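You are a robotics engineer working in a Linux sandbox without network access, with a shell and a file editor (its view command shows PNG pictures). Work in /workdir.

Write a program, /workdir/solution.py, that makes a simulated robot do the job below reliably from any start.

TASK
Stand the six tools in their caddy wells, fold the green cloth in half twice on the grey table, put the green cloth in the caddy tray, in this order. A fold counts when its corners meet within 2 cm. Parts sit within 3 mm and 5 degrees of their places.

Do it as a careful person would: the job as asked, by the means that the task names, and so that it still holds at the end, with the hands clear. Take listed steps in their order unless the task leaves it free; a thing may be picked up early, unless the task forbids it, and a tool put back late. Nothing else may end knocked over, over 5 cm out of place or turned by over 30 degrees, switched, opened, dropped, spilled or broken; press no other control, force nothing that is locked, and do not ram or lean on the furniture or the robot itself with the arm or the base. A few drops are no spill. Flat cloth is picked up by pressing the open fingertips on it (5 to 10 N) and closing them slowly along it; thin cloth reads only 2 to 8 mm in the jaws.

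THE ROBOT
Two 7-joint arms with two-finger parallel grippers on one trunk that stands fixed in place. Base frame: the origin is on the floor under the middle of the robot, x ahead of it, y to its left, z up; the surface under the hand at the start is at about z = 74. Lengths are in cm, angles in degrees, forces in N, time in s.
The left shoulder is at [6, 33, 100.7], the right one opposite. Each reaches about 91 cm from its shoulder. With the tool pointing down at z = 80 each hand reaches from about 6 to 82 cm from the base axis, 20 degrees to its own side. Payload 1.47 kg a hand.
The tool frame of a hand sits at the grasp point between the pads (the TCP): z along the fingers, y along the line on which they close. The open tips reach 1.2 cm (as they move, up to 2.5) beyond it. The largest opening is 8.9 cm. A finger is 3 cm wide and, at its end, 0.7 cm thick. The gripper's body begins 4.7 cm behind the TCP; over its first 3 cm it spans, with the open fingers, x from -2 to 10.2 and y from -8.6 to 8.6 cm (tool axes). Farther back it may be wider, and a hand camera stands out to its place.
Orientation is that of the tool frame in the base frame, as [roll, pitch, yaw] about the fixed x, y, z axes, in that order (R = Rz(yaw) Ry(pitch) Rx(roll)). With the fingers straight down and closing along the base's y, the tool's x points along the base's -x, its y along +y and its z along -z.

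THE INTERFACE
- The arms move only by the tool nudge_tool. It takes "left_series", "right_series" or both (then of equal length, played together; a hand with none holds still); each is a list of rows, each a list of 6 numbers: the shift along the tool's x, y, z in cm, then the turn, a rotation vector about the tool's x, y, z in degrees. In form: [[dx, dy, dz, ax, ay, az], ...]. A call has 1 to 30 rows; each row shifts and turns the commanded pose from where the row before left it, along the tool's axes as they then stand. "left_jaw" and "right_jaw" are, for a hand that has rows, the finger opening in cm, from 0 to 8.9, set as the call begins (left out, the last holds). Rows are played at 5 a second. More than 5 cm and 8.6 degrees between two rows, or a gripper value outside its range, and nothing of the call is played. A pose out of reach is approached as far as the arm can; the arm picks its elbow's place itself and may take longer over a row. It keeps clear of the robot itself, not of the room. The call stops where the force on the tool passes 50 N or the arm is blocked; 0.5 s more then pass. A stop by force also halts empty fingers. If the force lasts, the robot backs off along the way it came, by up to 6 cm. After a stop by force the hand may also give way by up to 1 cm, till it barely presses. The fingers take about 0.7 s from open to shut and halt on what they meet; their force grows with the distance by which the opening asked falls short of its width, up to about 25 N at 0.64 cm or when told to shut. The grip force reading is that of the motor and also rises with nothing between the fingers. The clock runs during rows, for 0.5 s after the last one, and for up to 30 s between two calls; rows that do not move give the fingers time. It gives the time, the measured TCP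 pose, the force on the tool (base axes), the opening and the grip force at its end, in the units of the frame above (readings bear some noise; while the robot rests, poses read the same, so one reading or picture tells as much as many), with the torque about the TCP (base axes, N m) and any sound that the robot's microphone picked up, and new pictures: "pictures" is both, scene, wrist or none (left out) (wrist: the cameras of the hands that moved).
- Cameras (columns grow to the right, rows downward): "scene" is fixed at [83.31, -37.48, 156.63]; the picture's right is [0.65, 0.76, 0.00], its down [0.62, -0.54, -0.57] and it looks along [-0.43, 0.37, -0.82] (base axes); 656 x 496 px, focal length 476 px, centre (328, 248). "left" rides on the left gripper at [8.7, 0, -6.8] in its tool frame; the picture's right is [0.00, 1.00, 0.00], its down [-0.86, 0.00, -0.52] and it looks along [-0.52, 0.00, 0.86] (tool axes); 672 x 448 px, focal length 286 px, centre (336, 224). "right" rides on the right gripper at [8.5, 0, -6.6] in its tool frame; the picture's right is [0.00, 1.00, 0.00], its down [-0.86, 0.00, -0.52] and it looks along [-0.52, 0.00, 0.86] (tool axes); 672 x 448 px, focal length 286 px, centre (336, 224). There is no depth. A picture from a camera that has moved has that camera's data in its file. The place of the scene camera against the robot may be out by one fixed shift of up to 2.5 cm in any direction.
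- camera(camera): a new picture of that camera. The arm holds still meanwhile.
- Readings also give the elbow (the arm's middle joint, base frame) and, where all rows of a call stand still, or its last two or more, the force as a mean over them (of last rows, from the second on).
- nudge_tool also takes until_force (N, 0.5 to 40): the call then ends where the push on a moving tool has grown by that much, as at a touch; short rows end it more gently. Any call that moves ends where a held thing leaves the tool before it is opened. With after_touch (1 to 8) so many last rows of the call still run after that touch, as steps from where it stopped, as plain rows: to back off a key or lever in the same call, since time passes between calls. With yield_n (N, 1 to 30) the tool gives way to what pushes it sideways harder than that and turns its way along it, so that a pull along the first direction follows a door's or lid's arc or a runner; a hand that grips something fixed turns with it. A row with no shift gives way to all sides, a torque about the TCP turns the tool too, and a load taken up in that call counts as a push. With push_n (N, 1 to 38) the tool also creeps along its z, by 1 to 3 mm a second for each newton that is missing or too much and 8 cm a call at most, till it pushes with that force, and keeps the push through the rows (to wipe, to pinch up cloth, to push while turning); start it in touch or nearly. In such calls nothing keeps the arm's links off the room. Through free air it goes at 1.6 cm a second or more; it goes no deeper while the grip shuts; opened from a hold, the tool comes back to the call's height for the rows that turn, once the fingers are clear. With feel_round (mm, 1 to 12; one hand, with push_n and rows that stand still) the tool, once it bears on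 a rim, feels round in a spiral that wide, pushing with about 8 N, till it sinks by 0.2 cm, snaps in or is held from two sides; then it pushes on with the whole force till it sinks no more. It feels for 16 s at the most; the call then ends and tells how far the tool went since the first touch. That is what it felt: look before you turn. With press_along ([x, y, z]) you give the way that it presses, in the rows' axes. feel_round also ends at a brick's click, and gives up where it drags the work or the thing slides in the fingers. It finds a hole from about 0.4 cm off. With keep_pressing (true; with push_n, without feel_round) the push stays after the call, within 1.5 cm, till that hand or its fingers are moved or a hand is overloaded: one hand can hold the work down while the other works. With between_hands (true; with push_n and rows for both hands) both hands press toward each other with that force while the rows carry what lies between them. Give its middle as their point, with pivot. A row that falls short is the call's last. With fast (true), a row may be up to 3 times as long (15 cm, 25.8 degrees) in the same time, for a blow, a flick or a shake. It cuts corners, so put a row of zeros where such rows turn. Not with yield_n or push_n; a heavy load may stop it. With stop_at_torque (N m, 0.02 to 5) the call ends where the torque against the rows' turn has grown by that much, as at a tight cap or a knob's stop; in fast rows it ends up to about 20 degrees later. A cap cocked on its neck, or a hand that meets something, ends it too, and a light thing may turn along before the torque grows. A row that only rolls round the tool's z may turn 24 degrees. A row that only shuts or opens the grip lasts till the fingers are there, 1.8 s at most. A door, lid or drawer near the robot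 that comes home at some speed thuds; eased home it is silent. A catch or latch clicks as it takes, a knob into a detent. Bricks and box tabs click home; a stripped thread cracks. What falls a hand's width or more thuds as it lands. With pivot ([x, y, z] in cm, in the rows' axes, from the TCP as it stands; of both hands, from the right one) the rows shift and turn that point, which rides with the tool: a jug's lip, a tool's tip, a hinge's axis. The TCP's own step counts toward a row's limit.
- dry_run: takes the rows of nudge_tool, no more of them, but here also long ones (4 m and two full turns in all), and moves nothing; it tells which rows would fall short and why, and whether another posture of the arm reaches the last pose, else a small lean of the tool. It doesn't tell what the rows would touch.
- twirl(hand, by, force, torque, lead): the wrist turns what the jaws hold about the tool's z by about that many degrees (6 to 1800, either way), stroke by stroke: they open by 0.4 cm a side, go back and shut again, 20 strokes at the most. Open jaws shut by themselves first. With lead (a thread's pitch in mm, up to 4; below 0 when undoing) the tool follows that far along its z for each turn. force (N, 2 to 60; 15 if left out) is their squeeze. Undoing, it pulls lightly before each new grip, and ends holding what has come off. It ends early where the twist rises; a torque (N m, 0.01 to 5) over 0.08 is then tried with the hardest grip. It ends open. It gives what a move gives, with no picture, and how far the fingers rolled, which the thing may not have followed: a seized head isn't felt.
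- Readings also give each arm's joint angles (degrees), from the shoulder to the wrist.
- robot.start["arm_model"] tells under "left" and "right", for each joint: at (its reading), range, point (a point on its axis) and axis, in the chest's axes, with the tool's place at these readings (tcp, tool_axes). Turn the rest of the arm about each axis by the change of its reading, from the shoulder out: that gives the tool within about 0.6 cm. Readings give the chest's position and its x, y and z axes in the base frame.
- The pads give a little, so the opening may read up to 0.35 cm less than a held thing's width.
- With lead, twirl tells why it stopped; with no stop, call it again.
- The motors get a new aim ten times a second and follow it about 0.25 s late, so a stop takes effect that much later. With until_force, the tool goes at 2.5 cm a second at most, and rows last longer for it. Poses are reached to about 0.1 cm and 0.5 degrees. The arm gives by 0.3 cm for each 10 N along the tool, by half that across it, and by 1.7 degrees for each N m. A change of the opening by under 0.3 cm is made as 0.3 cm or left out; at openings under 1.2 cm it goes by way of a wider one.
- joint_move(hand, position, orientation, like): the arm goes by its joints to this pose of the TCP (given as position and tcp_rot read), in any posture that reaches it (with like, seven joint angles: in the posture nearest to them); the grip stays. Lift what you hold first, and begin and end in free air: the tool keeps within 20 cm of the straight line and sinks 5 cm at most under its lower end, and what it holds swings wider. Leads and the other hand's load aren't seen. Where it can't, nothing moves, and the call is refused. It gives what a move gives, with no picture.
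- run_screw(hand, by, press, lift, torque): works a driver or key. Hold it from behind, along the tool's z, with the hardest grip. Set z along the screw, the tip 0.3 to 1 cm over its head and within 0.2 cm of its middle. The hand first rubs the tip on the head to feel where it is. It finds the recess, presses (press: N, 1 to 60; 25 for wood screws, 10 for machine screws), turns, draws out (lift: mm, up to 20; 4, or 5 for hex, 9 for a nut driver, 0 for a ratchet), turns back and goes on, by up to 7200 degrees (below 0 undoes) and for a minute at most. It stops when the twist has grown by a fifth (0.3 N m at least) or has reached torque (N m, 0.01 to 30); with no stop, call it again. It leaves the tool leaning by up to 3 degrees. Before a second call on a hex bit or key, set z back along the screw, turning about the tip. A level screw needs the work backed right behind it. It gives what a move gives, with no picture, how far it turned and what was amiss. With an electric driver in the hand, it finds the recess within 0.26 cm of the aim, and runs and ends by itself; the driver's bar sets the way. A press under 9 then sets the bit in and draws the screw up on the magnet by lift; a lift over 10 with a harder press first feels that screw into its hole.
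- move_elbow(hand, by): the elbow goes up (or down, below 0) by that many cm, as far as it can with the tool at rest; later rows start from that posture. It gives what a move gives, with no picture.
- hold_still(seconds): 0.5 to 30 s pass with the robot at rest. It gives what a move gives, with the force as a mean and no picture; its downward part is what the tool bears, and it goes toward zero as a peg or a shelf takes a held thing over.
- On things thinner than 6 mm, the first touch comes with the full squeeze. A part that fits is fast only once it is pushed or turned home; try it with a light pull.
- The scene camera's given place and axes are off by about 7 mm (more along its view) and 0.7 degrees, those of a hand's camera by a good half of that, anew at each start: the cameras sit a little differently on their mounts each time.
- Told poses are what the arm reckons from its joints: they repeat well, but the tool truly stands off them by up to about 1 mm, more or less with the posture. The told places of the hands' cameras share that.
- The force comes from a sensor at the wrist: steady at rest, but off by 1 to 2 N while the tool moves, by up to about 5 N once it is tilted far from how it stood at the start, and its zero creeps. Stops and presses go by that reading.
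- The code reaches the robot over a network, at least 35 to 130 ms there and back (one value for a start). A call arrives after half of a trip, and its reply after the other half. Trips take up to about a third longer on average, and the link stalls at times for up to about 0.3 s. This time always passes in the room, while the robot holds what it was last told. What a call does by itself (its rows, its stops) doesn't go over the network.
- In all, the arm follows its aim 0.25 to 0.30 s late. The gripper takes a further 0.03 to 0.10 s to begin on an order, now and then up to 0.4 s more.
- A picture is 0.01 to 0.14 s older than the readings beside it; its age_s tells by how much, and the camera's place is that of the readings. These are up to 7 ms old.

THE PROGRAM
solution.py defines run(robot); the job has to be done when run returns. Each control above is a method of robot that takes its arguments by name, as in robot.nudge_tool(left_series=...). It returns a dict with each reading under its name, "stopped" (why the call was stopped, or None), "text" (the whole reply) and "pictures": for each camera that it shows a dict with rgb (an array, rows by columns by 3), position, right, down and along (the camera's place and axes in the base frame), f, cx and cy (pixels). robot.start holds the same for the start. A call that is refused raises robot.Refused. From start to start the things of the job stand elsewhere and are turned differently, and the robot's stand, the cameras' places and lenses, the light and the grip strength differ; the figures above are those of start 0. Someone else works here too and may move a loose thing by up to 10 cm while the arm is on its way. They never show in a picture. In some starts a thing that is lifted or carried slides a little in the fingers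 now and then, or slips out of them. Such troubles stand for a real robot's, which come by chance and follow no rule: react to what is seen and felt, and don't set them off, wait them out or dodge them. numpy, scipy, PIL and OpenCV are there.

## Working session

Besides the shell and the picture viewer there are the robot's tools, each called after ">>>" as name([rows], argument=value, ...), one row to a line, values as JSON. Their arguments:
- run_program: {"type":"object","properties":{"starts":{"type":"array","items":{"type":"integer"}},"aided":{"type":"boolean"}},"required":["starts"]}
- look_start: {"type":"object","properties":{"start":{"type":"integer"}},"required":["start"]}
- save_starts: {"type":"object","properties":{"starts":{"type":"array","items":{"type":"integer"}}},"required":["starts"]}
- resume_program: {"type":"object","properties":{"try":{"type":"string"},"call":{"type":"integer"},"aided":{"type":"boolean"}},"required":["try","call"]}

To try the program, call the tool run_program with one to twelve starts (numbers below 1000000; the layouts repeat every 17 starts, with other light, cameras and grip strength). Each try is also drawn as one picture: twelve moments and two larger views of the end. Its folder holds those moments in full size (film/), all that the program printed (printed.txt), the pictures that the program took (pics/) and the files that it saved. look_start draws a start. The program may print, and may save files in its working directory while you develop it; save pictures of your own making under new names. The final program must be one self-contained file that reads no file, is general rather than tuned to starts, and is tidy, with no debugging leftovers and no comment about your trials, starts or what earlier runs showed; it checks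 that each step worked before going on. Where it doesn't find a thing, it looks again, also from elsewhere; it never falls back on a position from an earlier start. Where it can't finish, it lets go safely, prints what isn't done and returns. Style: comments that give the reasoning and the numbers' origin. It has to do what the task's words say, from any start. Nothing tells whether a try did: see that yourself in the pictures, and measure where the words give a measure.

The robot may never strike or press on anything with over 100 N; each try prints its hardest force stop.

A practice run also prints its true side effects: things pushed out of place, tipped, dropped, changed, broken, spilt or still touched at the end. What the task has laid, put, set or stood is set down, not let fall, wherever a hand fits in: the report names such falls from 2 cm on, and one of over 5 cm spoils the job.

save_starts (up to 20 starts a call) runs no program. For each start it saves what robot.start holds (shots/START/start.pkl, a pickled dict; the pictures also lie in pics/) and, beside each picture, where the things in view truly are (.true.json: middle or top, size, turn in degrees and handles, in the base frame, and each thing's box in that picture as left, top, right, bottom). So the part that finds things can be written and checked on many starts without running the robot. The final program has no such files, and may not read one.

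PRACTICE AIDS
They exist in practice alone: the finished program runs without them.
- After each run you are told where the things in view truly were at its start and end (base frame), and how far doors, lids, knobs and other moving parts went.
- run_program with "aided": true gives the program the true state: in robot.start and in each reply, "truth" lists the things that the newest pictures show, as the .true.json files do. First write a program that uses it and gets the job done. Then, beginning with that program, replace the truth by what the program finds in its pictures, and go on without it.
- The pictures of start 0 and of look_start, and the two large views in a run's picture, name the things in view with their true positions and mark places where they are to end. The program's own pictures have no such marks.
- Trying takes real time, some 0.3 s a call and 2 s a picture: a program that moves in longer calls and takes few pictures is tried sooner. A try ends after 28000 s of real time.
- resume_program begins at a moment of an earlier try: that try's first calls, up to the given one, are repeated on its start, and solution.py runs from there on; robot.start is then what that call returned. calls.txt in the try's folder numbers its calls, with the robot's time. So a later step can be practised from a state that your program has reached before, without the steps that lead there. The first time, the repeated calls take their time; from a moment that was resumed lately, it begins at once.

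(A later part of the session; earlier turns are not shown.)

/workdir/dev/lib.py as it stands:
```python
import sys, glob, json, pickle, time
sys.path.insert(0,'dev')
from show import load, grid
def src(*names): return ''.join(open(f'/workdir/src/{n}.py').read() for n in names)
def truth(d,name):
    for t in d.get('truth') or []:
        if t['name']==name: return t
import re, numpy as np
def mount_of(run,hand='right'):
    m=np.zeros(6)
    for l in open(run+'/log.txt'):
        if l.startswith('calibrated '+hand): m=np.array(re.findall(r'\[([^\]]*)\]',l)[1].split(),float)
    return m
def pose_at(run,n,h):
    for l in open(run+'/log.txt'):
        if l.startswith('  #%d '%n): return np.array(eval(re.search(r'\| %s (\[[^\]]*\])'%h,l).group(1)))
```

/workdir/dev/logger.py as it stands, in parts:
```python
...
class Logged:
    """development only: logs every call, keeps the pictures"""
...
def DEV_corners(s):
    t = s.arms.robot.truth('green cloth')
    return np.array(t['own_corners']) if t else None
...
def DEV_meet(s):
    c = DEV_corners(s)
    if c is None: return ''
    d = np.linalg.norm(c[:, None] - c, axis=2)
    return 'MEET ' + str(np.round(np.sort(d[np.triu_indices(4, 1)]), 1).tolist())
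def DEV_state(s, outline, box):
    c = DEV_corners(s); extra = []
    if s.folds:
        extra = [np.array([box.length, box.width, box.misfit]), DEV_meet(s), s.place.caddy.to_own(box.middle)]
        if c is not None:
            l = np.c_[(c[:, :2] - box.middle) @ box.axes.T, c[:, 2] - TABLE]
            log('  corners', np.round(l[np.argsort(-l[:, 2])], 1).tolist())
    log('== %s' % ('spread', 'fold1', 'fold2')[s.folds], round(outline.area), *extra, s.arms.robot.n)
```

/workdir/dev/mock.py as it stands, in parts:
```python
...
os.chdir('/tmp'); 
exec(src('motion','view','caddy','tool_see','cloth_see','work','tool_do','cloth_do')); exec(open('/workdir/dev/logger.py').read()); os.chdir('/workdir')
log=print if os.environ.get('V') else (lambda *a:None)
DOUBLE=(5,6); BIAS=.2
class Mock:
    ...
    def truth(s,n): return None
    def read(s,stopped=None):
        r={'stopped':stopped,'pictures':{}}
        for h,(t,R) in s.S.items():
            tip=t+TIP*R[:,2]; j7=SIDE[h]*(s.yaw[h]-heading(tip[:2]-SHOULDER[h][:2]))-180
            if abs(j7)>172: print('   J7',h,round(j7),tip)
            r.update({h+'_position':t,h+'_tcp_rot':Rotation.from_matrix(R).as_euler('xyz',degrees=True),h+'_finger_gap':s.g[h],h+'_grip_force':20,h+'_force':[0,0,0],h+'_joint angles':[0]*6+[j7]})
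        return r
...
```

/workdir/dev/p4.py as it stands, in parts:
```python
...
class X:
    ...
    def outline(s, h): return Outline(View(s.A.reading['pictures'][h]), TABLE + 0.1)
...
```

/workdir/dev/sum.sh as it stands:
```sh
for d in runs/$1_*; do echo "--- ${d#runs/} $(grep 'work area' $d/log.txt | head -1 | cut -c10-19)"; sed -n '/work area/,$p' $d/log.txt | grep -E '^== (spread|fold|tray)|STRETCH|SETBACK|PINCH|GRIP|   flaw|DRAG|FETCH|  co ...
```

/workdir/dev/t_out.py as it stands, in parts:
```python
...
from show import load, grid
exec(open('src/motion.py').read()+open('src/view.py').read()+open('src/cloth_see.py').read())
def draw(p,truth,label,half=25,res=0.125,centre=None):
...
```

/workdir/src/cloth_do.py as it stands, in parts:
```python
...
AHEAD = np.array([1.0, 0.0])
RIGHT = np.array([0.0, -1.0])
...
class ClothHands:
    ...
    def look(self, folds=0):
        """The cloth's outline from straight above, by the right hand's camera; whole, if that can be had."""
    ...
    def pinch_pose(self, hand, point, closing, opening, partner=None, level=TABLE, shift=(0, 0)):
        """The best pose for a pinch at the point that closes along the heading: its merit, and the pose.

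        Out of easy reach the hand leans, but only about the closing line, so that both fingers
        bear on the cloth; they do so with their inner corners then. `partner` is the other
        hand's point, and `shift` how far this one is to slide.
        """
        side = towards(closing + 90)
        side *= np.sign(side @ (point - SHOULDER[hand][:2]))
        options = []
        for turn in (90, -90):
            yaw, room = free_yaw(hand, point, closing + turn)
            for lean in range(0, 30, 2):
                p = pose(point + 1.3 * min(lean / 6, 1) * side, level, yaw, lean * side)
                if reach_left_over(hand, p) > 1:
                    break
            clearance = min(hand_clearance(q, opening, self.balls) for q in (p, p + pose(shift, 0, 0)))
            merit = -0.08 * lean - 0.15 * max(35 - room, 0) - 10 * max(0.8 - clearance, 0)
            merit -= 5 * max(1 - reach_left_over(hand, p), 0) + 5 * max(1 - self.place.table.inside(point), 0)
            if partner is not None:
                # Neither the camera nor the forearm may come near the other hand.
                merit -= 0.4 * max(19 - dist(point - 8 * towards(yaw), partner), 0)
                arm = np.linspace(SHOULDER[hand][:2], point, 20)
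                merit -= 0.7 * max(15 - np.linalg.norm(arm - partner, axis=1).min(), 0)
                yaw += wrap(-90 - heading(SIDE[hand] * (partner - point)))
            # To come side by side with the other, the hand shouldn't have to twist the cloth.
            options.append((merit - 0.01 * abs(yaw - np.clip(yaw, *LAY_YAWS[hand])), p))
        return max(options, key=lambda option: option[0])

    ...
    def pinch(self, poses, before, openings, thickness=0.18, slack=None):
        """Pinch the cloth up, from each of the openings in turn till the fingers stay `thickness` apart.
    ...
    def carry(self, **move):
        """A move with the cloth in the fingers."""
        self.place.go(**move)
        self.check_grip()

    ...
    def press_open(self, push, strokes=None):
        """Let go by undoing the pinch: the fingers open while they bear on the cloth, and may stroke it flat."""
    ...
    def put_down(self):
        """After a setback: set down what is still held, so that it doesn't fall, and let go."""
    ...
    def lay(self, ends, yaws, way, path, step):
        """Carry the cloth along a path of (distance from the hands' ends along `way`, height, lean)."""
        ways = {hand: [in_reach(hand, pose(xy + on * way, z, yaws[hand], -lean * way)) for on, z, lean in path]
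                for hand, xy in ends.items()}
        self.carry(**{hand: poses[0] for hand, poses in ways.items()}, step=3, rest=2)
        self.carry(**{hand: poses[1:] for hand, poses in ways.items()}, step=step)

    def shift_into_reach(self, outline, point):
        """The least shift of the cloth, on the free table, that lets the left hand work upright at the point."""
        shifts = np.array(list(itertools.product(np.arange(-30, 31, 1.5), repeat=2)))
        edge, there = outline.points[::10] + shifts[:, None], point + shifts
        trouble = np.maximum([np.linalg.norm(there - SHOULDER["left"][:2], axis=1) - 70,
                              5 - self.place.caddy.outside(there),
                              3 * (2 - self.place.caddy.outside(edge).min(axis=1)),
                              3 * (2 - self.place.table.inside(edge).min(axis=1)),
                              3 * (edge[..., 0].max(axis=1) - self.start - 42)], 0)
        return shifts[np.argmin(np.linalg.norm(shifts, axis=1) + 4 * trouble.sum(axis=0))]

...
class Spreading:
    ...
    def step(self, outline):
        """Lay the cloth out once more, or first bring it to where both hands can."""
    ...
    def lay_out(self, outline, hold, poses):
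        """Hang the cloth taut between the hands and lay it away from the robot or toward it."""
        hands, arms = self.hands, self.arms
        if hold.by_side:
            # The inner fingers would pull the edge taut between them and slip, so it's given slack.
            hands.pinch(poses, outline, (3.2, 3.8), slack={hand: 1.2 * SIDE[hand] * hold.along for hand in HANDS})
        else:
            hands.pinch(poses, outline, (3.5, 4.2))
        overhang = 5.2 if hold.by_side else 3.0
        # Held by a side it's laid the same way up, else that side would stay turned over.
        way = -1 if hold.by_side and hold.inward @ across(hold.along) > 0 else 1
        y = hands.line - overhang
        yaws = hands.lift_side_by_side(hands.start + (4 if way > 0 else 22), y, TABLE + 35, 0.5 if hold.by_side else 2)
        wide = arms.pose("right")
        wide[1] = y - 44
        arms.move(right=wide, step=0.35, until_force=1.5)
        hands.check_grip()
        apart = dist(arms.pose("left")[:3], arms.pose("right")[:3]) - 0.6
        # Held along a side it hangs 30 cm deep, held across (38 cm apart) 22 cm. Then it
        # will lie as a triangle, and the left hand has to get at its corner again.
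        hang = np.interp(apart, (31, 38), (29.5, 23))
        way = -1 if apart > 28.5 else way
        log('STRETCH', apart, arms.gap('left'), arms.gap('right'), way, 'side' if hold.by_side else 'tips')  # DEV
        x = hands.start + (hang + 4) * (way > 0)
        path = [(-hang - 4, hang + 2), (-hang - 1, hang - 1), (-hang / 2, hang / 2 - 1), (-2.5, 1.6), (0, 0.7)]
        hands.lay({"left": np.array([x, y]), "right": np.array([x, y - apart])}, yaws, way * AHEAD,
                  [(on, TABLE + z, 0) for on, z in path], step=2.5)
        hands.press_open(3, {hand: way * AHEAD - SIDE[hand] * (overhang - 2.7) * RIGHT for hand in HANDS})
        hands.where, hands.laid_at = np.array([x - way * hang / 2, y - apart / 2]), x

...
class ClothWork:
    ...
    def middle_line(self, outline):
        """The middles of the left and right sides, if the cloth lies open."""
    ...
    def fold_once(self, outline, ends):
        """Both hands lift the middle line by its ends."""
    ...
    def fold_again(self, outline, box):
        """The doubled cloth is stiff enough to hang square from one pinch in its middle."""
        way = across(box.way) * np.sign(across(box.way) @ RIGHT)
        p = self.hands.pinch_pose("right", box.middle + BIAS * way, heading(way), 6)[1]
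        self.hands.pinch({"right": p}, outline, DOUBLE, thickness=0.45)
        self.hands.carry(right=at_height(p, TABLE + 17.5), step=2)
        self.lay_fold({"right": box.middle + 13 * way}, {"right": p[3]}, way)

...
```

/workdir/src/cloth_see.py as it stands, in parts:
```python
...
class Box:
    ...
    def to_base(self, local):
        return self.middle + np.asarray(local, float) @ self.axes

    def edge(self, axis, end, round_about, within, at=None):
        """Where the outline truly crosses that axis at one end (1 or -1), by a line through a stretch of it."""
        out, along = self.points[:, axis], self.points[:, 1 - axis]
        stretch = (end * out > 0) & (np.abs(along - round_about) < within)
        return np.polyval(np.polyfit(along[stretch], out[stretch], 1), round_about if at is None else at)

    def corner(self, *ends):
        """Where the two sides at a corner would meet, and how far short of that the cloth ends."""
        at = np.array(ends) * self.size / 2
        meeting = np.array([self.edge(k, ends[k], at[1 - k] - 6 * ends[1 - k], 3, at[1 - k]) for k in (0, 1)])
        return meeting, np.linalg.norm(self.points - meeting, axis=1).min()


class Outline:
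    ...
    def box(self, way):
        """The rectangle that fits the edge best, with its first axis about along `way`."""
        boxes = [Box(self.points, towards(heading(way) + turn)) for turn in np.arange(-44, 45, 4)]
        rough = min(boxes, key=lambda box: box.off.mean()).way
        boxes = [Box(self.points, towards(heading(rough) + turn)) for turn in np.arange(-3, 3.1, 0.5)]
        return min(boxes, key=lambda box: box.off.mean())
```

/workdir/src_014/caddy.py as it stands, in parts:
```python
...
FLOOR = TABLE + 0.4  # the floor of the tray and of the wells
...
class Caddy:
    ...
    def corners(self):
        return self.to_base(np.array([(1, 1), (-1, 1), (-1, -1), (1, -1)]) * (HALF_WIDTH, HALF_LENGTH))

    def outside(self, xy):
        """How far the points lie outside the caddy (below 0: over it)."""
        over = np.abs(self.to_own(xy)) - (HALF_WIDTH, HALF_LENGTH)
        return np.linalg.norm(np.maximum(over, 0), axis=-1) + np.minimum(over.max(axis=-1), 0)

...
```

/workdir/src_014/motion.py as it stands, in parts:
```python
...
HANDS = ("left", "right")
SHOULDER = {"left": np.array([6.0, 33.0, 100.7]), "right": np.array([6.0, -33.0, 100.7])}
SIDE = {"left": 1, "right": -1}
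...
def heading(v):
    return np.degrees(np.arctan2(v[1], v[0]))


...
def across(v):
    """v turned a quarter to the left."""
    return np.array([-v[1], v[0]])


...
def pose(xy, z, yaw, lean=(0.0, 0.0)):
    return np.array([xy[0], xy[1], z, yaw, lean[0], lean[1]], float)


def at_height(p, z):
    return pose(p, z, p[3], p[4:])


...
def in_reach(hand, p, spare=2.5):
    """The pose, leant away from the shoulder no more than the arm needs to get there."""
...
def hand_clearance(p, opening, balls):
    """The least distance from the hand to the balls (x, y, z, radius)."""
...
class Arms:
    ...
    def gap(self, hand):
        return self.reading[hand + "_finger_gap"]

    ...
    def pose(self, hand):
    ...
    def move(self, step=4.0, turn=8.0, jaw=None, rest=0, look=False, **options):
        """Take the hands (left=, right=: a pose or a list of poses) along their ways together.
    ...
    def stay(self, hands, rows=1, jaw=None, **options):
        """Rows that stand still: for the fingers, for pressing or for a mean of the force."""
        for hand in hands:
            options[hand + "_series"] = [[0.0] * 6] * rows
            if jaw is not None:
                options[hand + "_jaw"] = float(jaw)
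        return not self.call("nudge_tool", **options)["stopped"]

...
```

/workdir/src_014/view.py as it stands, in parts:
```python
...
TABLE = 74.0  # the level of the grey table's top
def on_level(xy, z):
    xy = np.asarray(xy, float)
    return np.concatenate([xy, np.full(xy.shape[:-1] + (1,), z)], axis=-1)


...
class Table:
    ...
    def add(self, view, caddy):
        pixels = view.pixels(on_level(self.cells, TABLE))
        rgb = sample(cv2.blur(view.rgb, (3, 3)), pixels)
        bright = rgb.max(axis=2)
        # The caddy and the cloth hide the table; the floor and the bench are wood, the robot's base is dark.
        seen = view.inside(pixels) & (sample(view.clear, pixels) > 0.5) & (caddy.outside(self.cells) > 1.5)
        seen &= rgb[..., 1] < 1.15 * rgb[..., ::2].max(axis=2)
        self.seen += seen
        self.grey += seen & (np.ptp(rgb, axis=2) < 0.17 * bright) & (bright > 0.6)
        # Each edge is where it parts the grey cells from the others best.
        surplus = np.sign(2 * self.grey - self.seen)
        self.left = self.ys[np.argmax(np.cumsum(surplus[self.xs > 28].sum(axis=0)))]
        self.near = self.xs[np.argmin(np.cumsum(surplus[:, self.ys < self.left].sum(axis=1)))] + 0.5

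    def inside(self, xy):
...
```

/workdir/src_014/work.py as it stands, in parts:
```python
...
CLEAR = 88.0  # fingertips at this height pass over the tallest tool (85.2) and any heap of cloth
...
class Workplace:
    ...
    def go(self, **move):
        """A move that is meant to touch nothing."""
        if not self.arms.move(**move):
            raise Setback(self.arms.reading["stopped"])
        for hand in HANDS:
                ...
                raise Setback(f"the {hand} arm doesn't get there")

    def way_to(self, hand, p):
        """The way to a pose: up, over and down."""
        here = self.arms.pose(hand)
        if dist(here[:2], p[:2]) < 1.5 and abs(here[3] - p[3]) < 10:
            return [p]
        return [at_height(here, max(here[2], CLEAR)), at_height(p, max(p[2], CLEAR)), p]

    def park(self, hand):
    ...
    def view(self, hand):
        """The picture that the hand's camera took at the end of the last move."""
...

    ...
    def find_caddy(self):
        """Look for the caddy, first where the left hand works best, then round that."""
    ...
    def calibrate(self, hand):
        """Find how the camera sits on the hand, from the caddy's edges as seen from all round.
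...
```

View /workdir/viz/a.png

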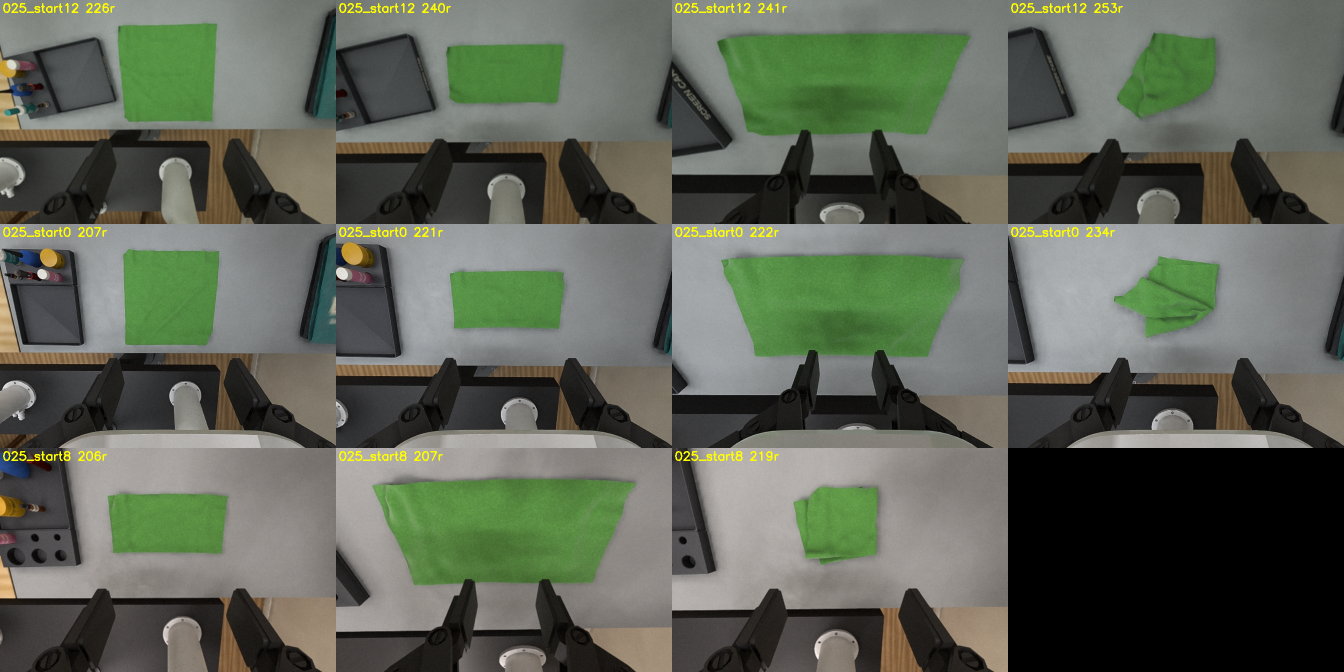

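```bash
cd /workdir && cp -r src src_025 && python3 - <<'EOF'
import re
def sub(f,a,b):
    s=open(f).read(); assert s.count(a)==1,(f,a,s.count(a)); open(f,'w').write(s.replace(a,b))
sub('src/view.py','''        self.left = self.ys[np.argmax(np.cumsum(surplus[self.xs > 28].sum(axis=0)))]
''','''        self.left = self.ys[np.argmax(np.cumsum(surplus[self.xs > 28].sum(axis=0)))]
        self.left = max(self.left, caddy.corners()[:, 1].max())  # the caddy may stand flush with that edge
''')
sub('src/work.py','''        return [at_height(here, max(here[2], CLEAR)), at_height(p, max(p[2], CLEAR)), p]
''','''        up = at_height(here, max(here[2], CLEAR))
        if SIDE[hand] * here[1] < -15:
            up[0] = max(up[0], 33)  # straight up it would meet the other arm's shoulder
        return [up, at_height(p, max(p[2], CLEAR)), p]
''')
sub('src/cloth_do.py','''        edge, there = outline.points[::10] + shifts[:, None], point + shifts
        trouble = np.maximum([np.linalg.norm(there - SHOULDER["left"][:2], axis=1) - 70,
                              5 - self.place.caddy.outside(there),
                              3 * (2 - self.place.caddy.outside(edge).min(axis=1)),
''','''        edge, there = outline.points[::10] + shifts[:, None], point + shifts
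        swept = np.min([self.place.caddy.outside(edge - share * shifts[:, None]).min(axis=1) for share in (0, 0.3, 0.6)], axis=0)
        trouble = np.maximum([np.linalg.norm(there - SHOULDER["left"][:2], axis=1) - 70,
                              5 - self.place.caddy.outside(there),
                              30 * (min(2, self.place.caddy.outside(outline.points).min()) - swept),
''')
sub('src/cloth_do.py','''            clearance = min(hand_clearance(q, opening, self.balls) for q in (p, p + pose(shift, 0, 0)))
''','''            way = np.linspace(p, p + pose(shift, 0, 0), 1 + int(np.linalg.norm(shift)))
            clearance = min(hand_clearance(q, opening, self.balls) for q in way)
''')
sub('src/cloth_do.py','''        path = [(-hang - 4, hang + 2), (-hang - 1, hang - 1), (-hang / 2, hang / 2 - 1), (-2.5, 1.6), (0, 0.7)]
        hands.lay({"left": np.array([x, y]), "right": np.array([x, y - apart])}, yaws, way * AHEAD,
                  [(on, TABLE + z, 0) for on, z in path], step=2.5)
''','''        path = [(-hang - 4, hang + 2), (-hang - 1, hang - 1), (-hang / 2, hang / 2 - 0.5), (0, 3.3)]
        ends = {"left": np.array([x, y]), "right": np.array([x, y - apart])}
        hands.lay(ends, yaws, way * AHEAD, [(on, TABLE + z, 0) for on, z in path], step=2.5)
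        # Each corner sticks down out of its pinch. It's set down with a move toward the other hand, so that it's laid outward.
        landing = ((SWAY, {"left": 0.8, "right": 3.3}), (0, {"left": 0.6, "right": 0.6}))
        log('  LAND', SWAY)  # DEV
        hands.carry(**{hand: [in_reach(hand, pose(ends[hand] + sway * RIGHT, TABLE + z[hand], yaws[hand])) for sway, z in landing]
                       for hand in HANDS}, step=1)
''')
sub('src/cloth_do.py','''hands.press_open(3, {hand: way * AHEAD - SIDE''','''hands.press_open(3, {hand: 1.5 * way * AHEAD - SIDE''')
sub('dev/logger.py','''    log('== %s' %''','''    if c is not None and not s.folds and outline.area > 850:
        # how far each true corner is from where a square through the others would put it
        try:
            ideal = [box.corner(*e) for e in ((-1, -1), (-1, 1), (1, 1), (1, -1))]
            pts = np.array([box.to_base(m) for m, _ in ideal])
            log('  ears', *['%s%.1f/%.1f' % ('ABCD'[k], np.linalg.norm(pts - c[k, :2], axis=1).min(), ideal[np.linalg.norm(pts - c[k, :2], axis=1).argmin()][1]) for k in range(4)])
        except Exception: pass
    log('== %s' %''')
EOF
cat > dev/m_catch.py <<'EOF'
STEPS = 12; DOUBLE = (4.5, 5); BIAS = 0.15; SWAY = 0
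def snapc(c):
    c.arms.stay(['right'], 1, pictures='wrist'); return DEV_corners(c)
def close(c, opening, push, slow, to=0):
    c.arms.stay(['right'], 2, push_n=push)
    if slow:
        for g in np.arange(opening - 0.5, max(to, 1.4), -0.5): c.arms.stay(['right'], 1, jaw=g, push_n=push)
    c.arms.stay(['right'], 1, jaw=to, push_n=push)
# name: opening, push, slow, across (toward free edge), lean, pre
VAR = {'base': (4.5, 6, 0, 0, 0, 0), 'slow': (4.5, 6, 1, 0, 0, 0), 'light': (4.5, 3, 1, 0, 0, 0), 'hard': (4.5, 10, 1, 0, 0, 0),
       'wide': (7, 6, 1, 0, 0, 0), 'pre': (4.5, 6, 0, 0, 0, 1), 'edge': (4, 6, 0, 7, -15, 0), 'lean': (4.5, 6, 0, 0, 15, 0)}
def catch(c, name, along):
    hands, arms = c.hands, c.arms
    opening, push, slow, off, lean, pre = VAR[name]
    o = hands.look(1); box = o.box(c.fold_way); C0 = DEV_corners(c)
    log('== before', box.size, DEV_meet(c))
    way = across(box.way) * np.sign(across(box.way) @ RIGHT)
    point = box.middle + along * way - off * box.way
    p = hands.pinch_pose('right', point, heading(way), 6)[1]; p[4:] = -lean * box.way
    if pre:
        q = p.copy(); q[:2] += (box.length / 2 - 1.2) * box.way
        c.place.go(right=c.place.way_to('right', at_height(q, TABLE + 4)), jaw=6.5)
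        arms.move(right=at_height(q, TABLE - 0.5), step=0.45, until_force=3)
        close(c, 6.5, 6, 0)
        arms.move(right=at_height(q, TABLE + 1.2), step=1); arms.stay(['right'], 1, jaw=opening); snapc(c)
        c.place.go(right=[at_height(q, TABLE + 2), at_height(p, TABLE + 2)], step=2)
    else:
        c.place.go(right=c.place.way_to('right', at_height(p, TABLE + 3)), jaw=opening)
    arms.move(right=at_height(p, TABLE - 0.5), step=0.45, until_force=3)
    close(c, opening, push, slow); gap = arms.gap('right'); hands.held = {'right': opening}
    arms.move(right=at_height(p, TABLE + 4), step=1.5); C2 = snapc(c)
    s = np.sign((C0[:, :2] - box.middle) @ way); inward = -s * ((C2 - C0)[:, :2] @ way)
    top = np.array([C0[k, 2] >= C0[s == s[k], 2].max() for k in range(4)])
    log('** catch', name, along, 'gap', gap, arms.gap('right'), 'top %.1f bottom %.1f' % (inward[top].sum(), inward[~top].sum()), inward, arms.robot.n)
    hands.press_open(push)
def relay(c):
    hands = c.hands
    o = hands.look(1); box = o.box(c.fold_way); log('== before relay', box.size, DEV_meet(c))
    ends = sorted((box.to_base((box.edge(0, 1, s * (box.width / 2 - 3), 2) - 0.3, s * box.width / 2)) for s in (1, -1)), key=lambda p: -p[1])
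    c.folds = 0; c.fold_once(o, ends); c.folds = 1
def run(robot):
    global SWAY
    rng = np.random.default_rng(int(abs(sum(robot.start['left_joint angles']) * 100 + sum(robot.start['right_position']) * 1000)))
    place = Workplace(Logged(robot)); place.find_caddy()
    for t in place.tools:
        tr = place.arms.robot.truth(t.name)
        if tr: t.foot = on_level(tr['centre'][:2], FLOOR)
    place.calibrate('right')
    c = ClothWork(place); c.allowed = 2.5; lays = 0; SWAY = rng.choice([0, 1.5])
    for k in range(7):
        try:
            o = c.hands.look(0); DEV_state(c, o, o.box(RIGHT))
            if k >= 3 and (ends := c.middle_line(o)) is not None: c.fold_once(o, ends)
            else: c.spreading.step(o)
            if c.folds: break
        except Setback as s:
            log('SETBACK', s); c.hands.put_down()
    if not c.folds: return
    names = list(rng.permutation(list(VAR)))
    try:
        for r in range(2):
            for along in (0, 7, -7): catch(c, names.pop(), along)
            relay(c)
        o = c.hands.look(1); box = o.box(c.fold_way); DEV_state(c, o, box); c.fold_again(o, box)
        o = c.hands.look(2); DEV_state(c, o, o.box(c.fold_way))
    except (Setback, GiveUp) as s:
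        log('SETBACK', s); c.hands.put_down()
EOF
sed -i "s/  corners' |/  corners|  ears|LAND|catch|before' |/; s/\^== (spread|fold|tray)/^== (spread|fold|tray)/" dev/sum.sh
python3 dev/build.py dev/m_catch.py; cat dev/mock.py | head -70
```

```text
1835 lines
"""kinematic stand-in for the robot: runs the cloth actions on saved outlines to catch coding errors"""
from lib import *
import os
os.chdir('/tmp'); 
exec(src('motion','view','caddy','tool_see','cloth_see','work','tool_do','cloth_do')); exec(open('/workdir/dev/logger.py').read()); os.chdir('/workdir')
log=print if os.environ.get('V') else (lambda *a:None)
DOUBLE=(5,6); BIAS=.2
class Mock:
    Refused=KeyError; n=0
    def __init__(s):
        s.P={'left':pose((34,14),102,90),'right':pose((40,-40),110,-180)}; s.S={h:(p[:3]-TIP*axes(p)[:,2],axes(p)) for h,p in s.P.items()}; s.g={'left':8.9,'right':8.9}; s.yaw={h:p[3] for h,p in s.P.items()}; s.t=0; s.start=s.read()
    def truth(s,n): return None
    def read(s,stopped=None):
        r={'stopped':stopped,'pictures':{}}
        for h,(t,R) in s.S.items():
            tip=t+TIP*R[:,2]; j7=SIDE[h]*(s.yaw[h]-heading(tip[:2]-SHOULDER[h][:2]))-180
            if abs(j7)>172: print('   J7',h,round(j7),tip)
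            r.update({h+'_position':t,h+'_tcp_rot':Rotation.from_matrix(R).as_euler('xyz',degrees=True),h+'_finger_gap':s.g[h],h+'_grip_force':20,h+'_force':[0,0,0],h+'_joint angles':[0]*6+[j7]})
        return r
    def nudge_tool(s,**a):
        hs=[h for h in HANDS if h+'_series' in a]; n=len(a[hs[0]+'_series']); assert all(len(a[h+'_series'])==n for h in hs) and 1<=n<=30
        s.t+=n*.2+.6; json.dumps(a)
        for h in hs:
            if h+'_jaw' in a: s.g[h]=max(a[h+'_jaw'],.7)
        for k in range(n):
            for h in hs:
                row=np.array(a[h+'_series'][k]); assert np.linalg.norm(row[:3])<5 and np.linalg.norm(row[3:])<8.6,row
                t,R=s.S[h]; s.S[h]=(t+R@row[:3],R@Rotation.from_rotvec(row[3:],degrees=True).as_matrix()); s.yaw[h]+=wrap(heading(-s.S[h][1][:2,0])-s.yaw[h])
            if 'until_force' in a and (any(s.S[h][0][2]<TABLE+2.6 for h in hs) or (a['until_force']==1.5 and hs==['right'] and dist(s.S['left'][0],s.S['right'][0])>22 and s.S['right'][0][2]>100)): return s.read('touch')
        return s.read()
def setup(run):
    L=[l for l in open(run+'/log.txt') if l.startswith('calibrated')][-1]
    place=Workplace(Mock()); place.caddy=Caddy(np.array(re.findall(r'\[([^\]]*)\]',L)[0].split(),float)); place.table.near,place.table.left=map(float,L.split()[-2:])
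    for t in place.tools: t.foot=on_level(place.caddy.well(t.well),FLOOR)
    return place
Outline.agreement=lambda *a:1
for run in sorted(glob.glob('runs/'+sys.argv[1])):
    for l in open(run+'/log.txt'):
        if not l.startswith(('== spread','== fold')): continue
        n=int(l.split()[-1]); d=load(f'{run}/r{n:03d}.pkl'); v=View(d['pictures']['right'],mount_of(run)); o=Outline(v,TABLE+.12)
        place=setup(run); place.view=lambda h:v; c=ClothWork(place); c.allowed=3
        try:
            if 'fold1' in l: c.fold_again(o,o.box(-AHEAD)); w='f2'
            elif 'fold2' in l: c.put_in_tray(o,o.box(RIGHT)); w='tray'
            elif (e:=c.middle_line(o)) is not None: c.fold_once(o,e); w='f1'
            else: c.spreading.step(o); w='sp'
        except Setback as s: w='SB '+str(s); c.hands.put_down()
        print(run[5:],n,w,'%.0fs'%place.arms.robot.t,end='; ')
    print()
```

```bash
cd /workdir && sed -i 's/^DOUBLE=(5,6); BIAS=.2/DOUBLE=(5,6); BIAS=.2; SWAY=1.5/' dev/mock.py && timeout 500 python3 dev/mock.py '025_start[03]' 2>&1 | tail
```

```text
025_start0 85 sp 35s; 025_start0 103 sp 36s; 025_start0 121 f1 21s; 025_start0 146 f1 21s; 025_start0 164 f1 21s; 025_start0 182 sp 36s; 025_start0 207 f1 21s; 025_start0 221 f2 20s; 025_start0 234 tray 31s; 025_start0 235 sp 34s; 025_start0 252 sp 35s; 025_start0 270 f1 21s; 
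025_start3 83 sp 33s; 025_start3 100 sp 35s; 025_start3 117 sp 36s; 025_start3 135 sp 36s; 025_start3 153 sp 36s; 025_start3 171 sp 36s; 025_start3 189 sp 36s; 025_start3 207 sp 36s; 025_start3 225 sp 36s; 025_start3 243 sp 36s; 025_start3 261 sp 36s; 025_start3 279 sp 36s; 
```

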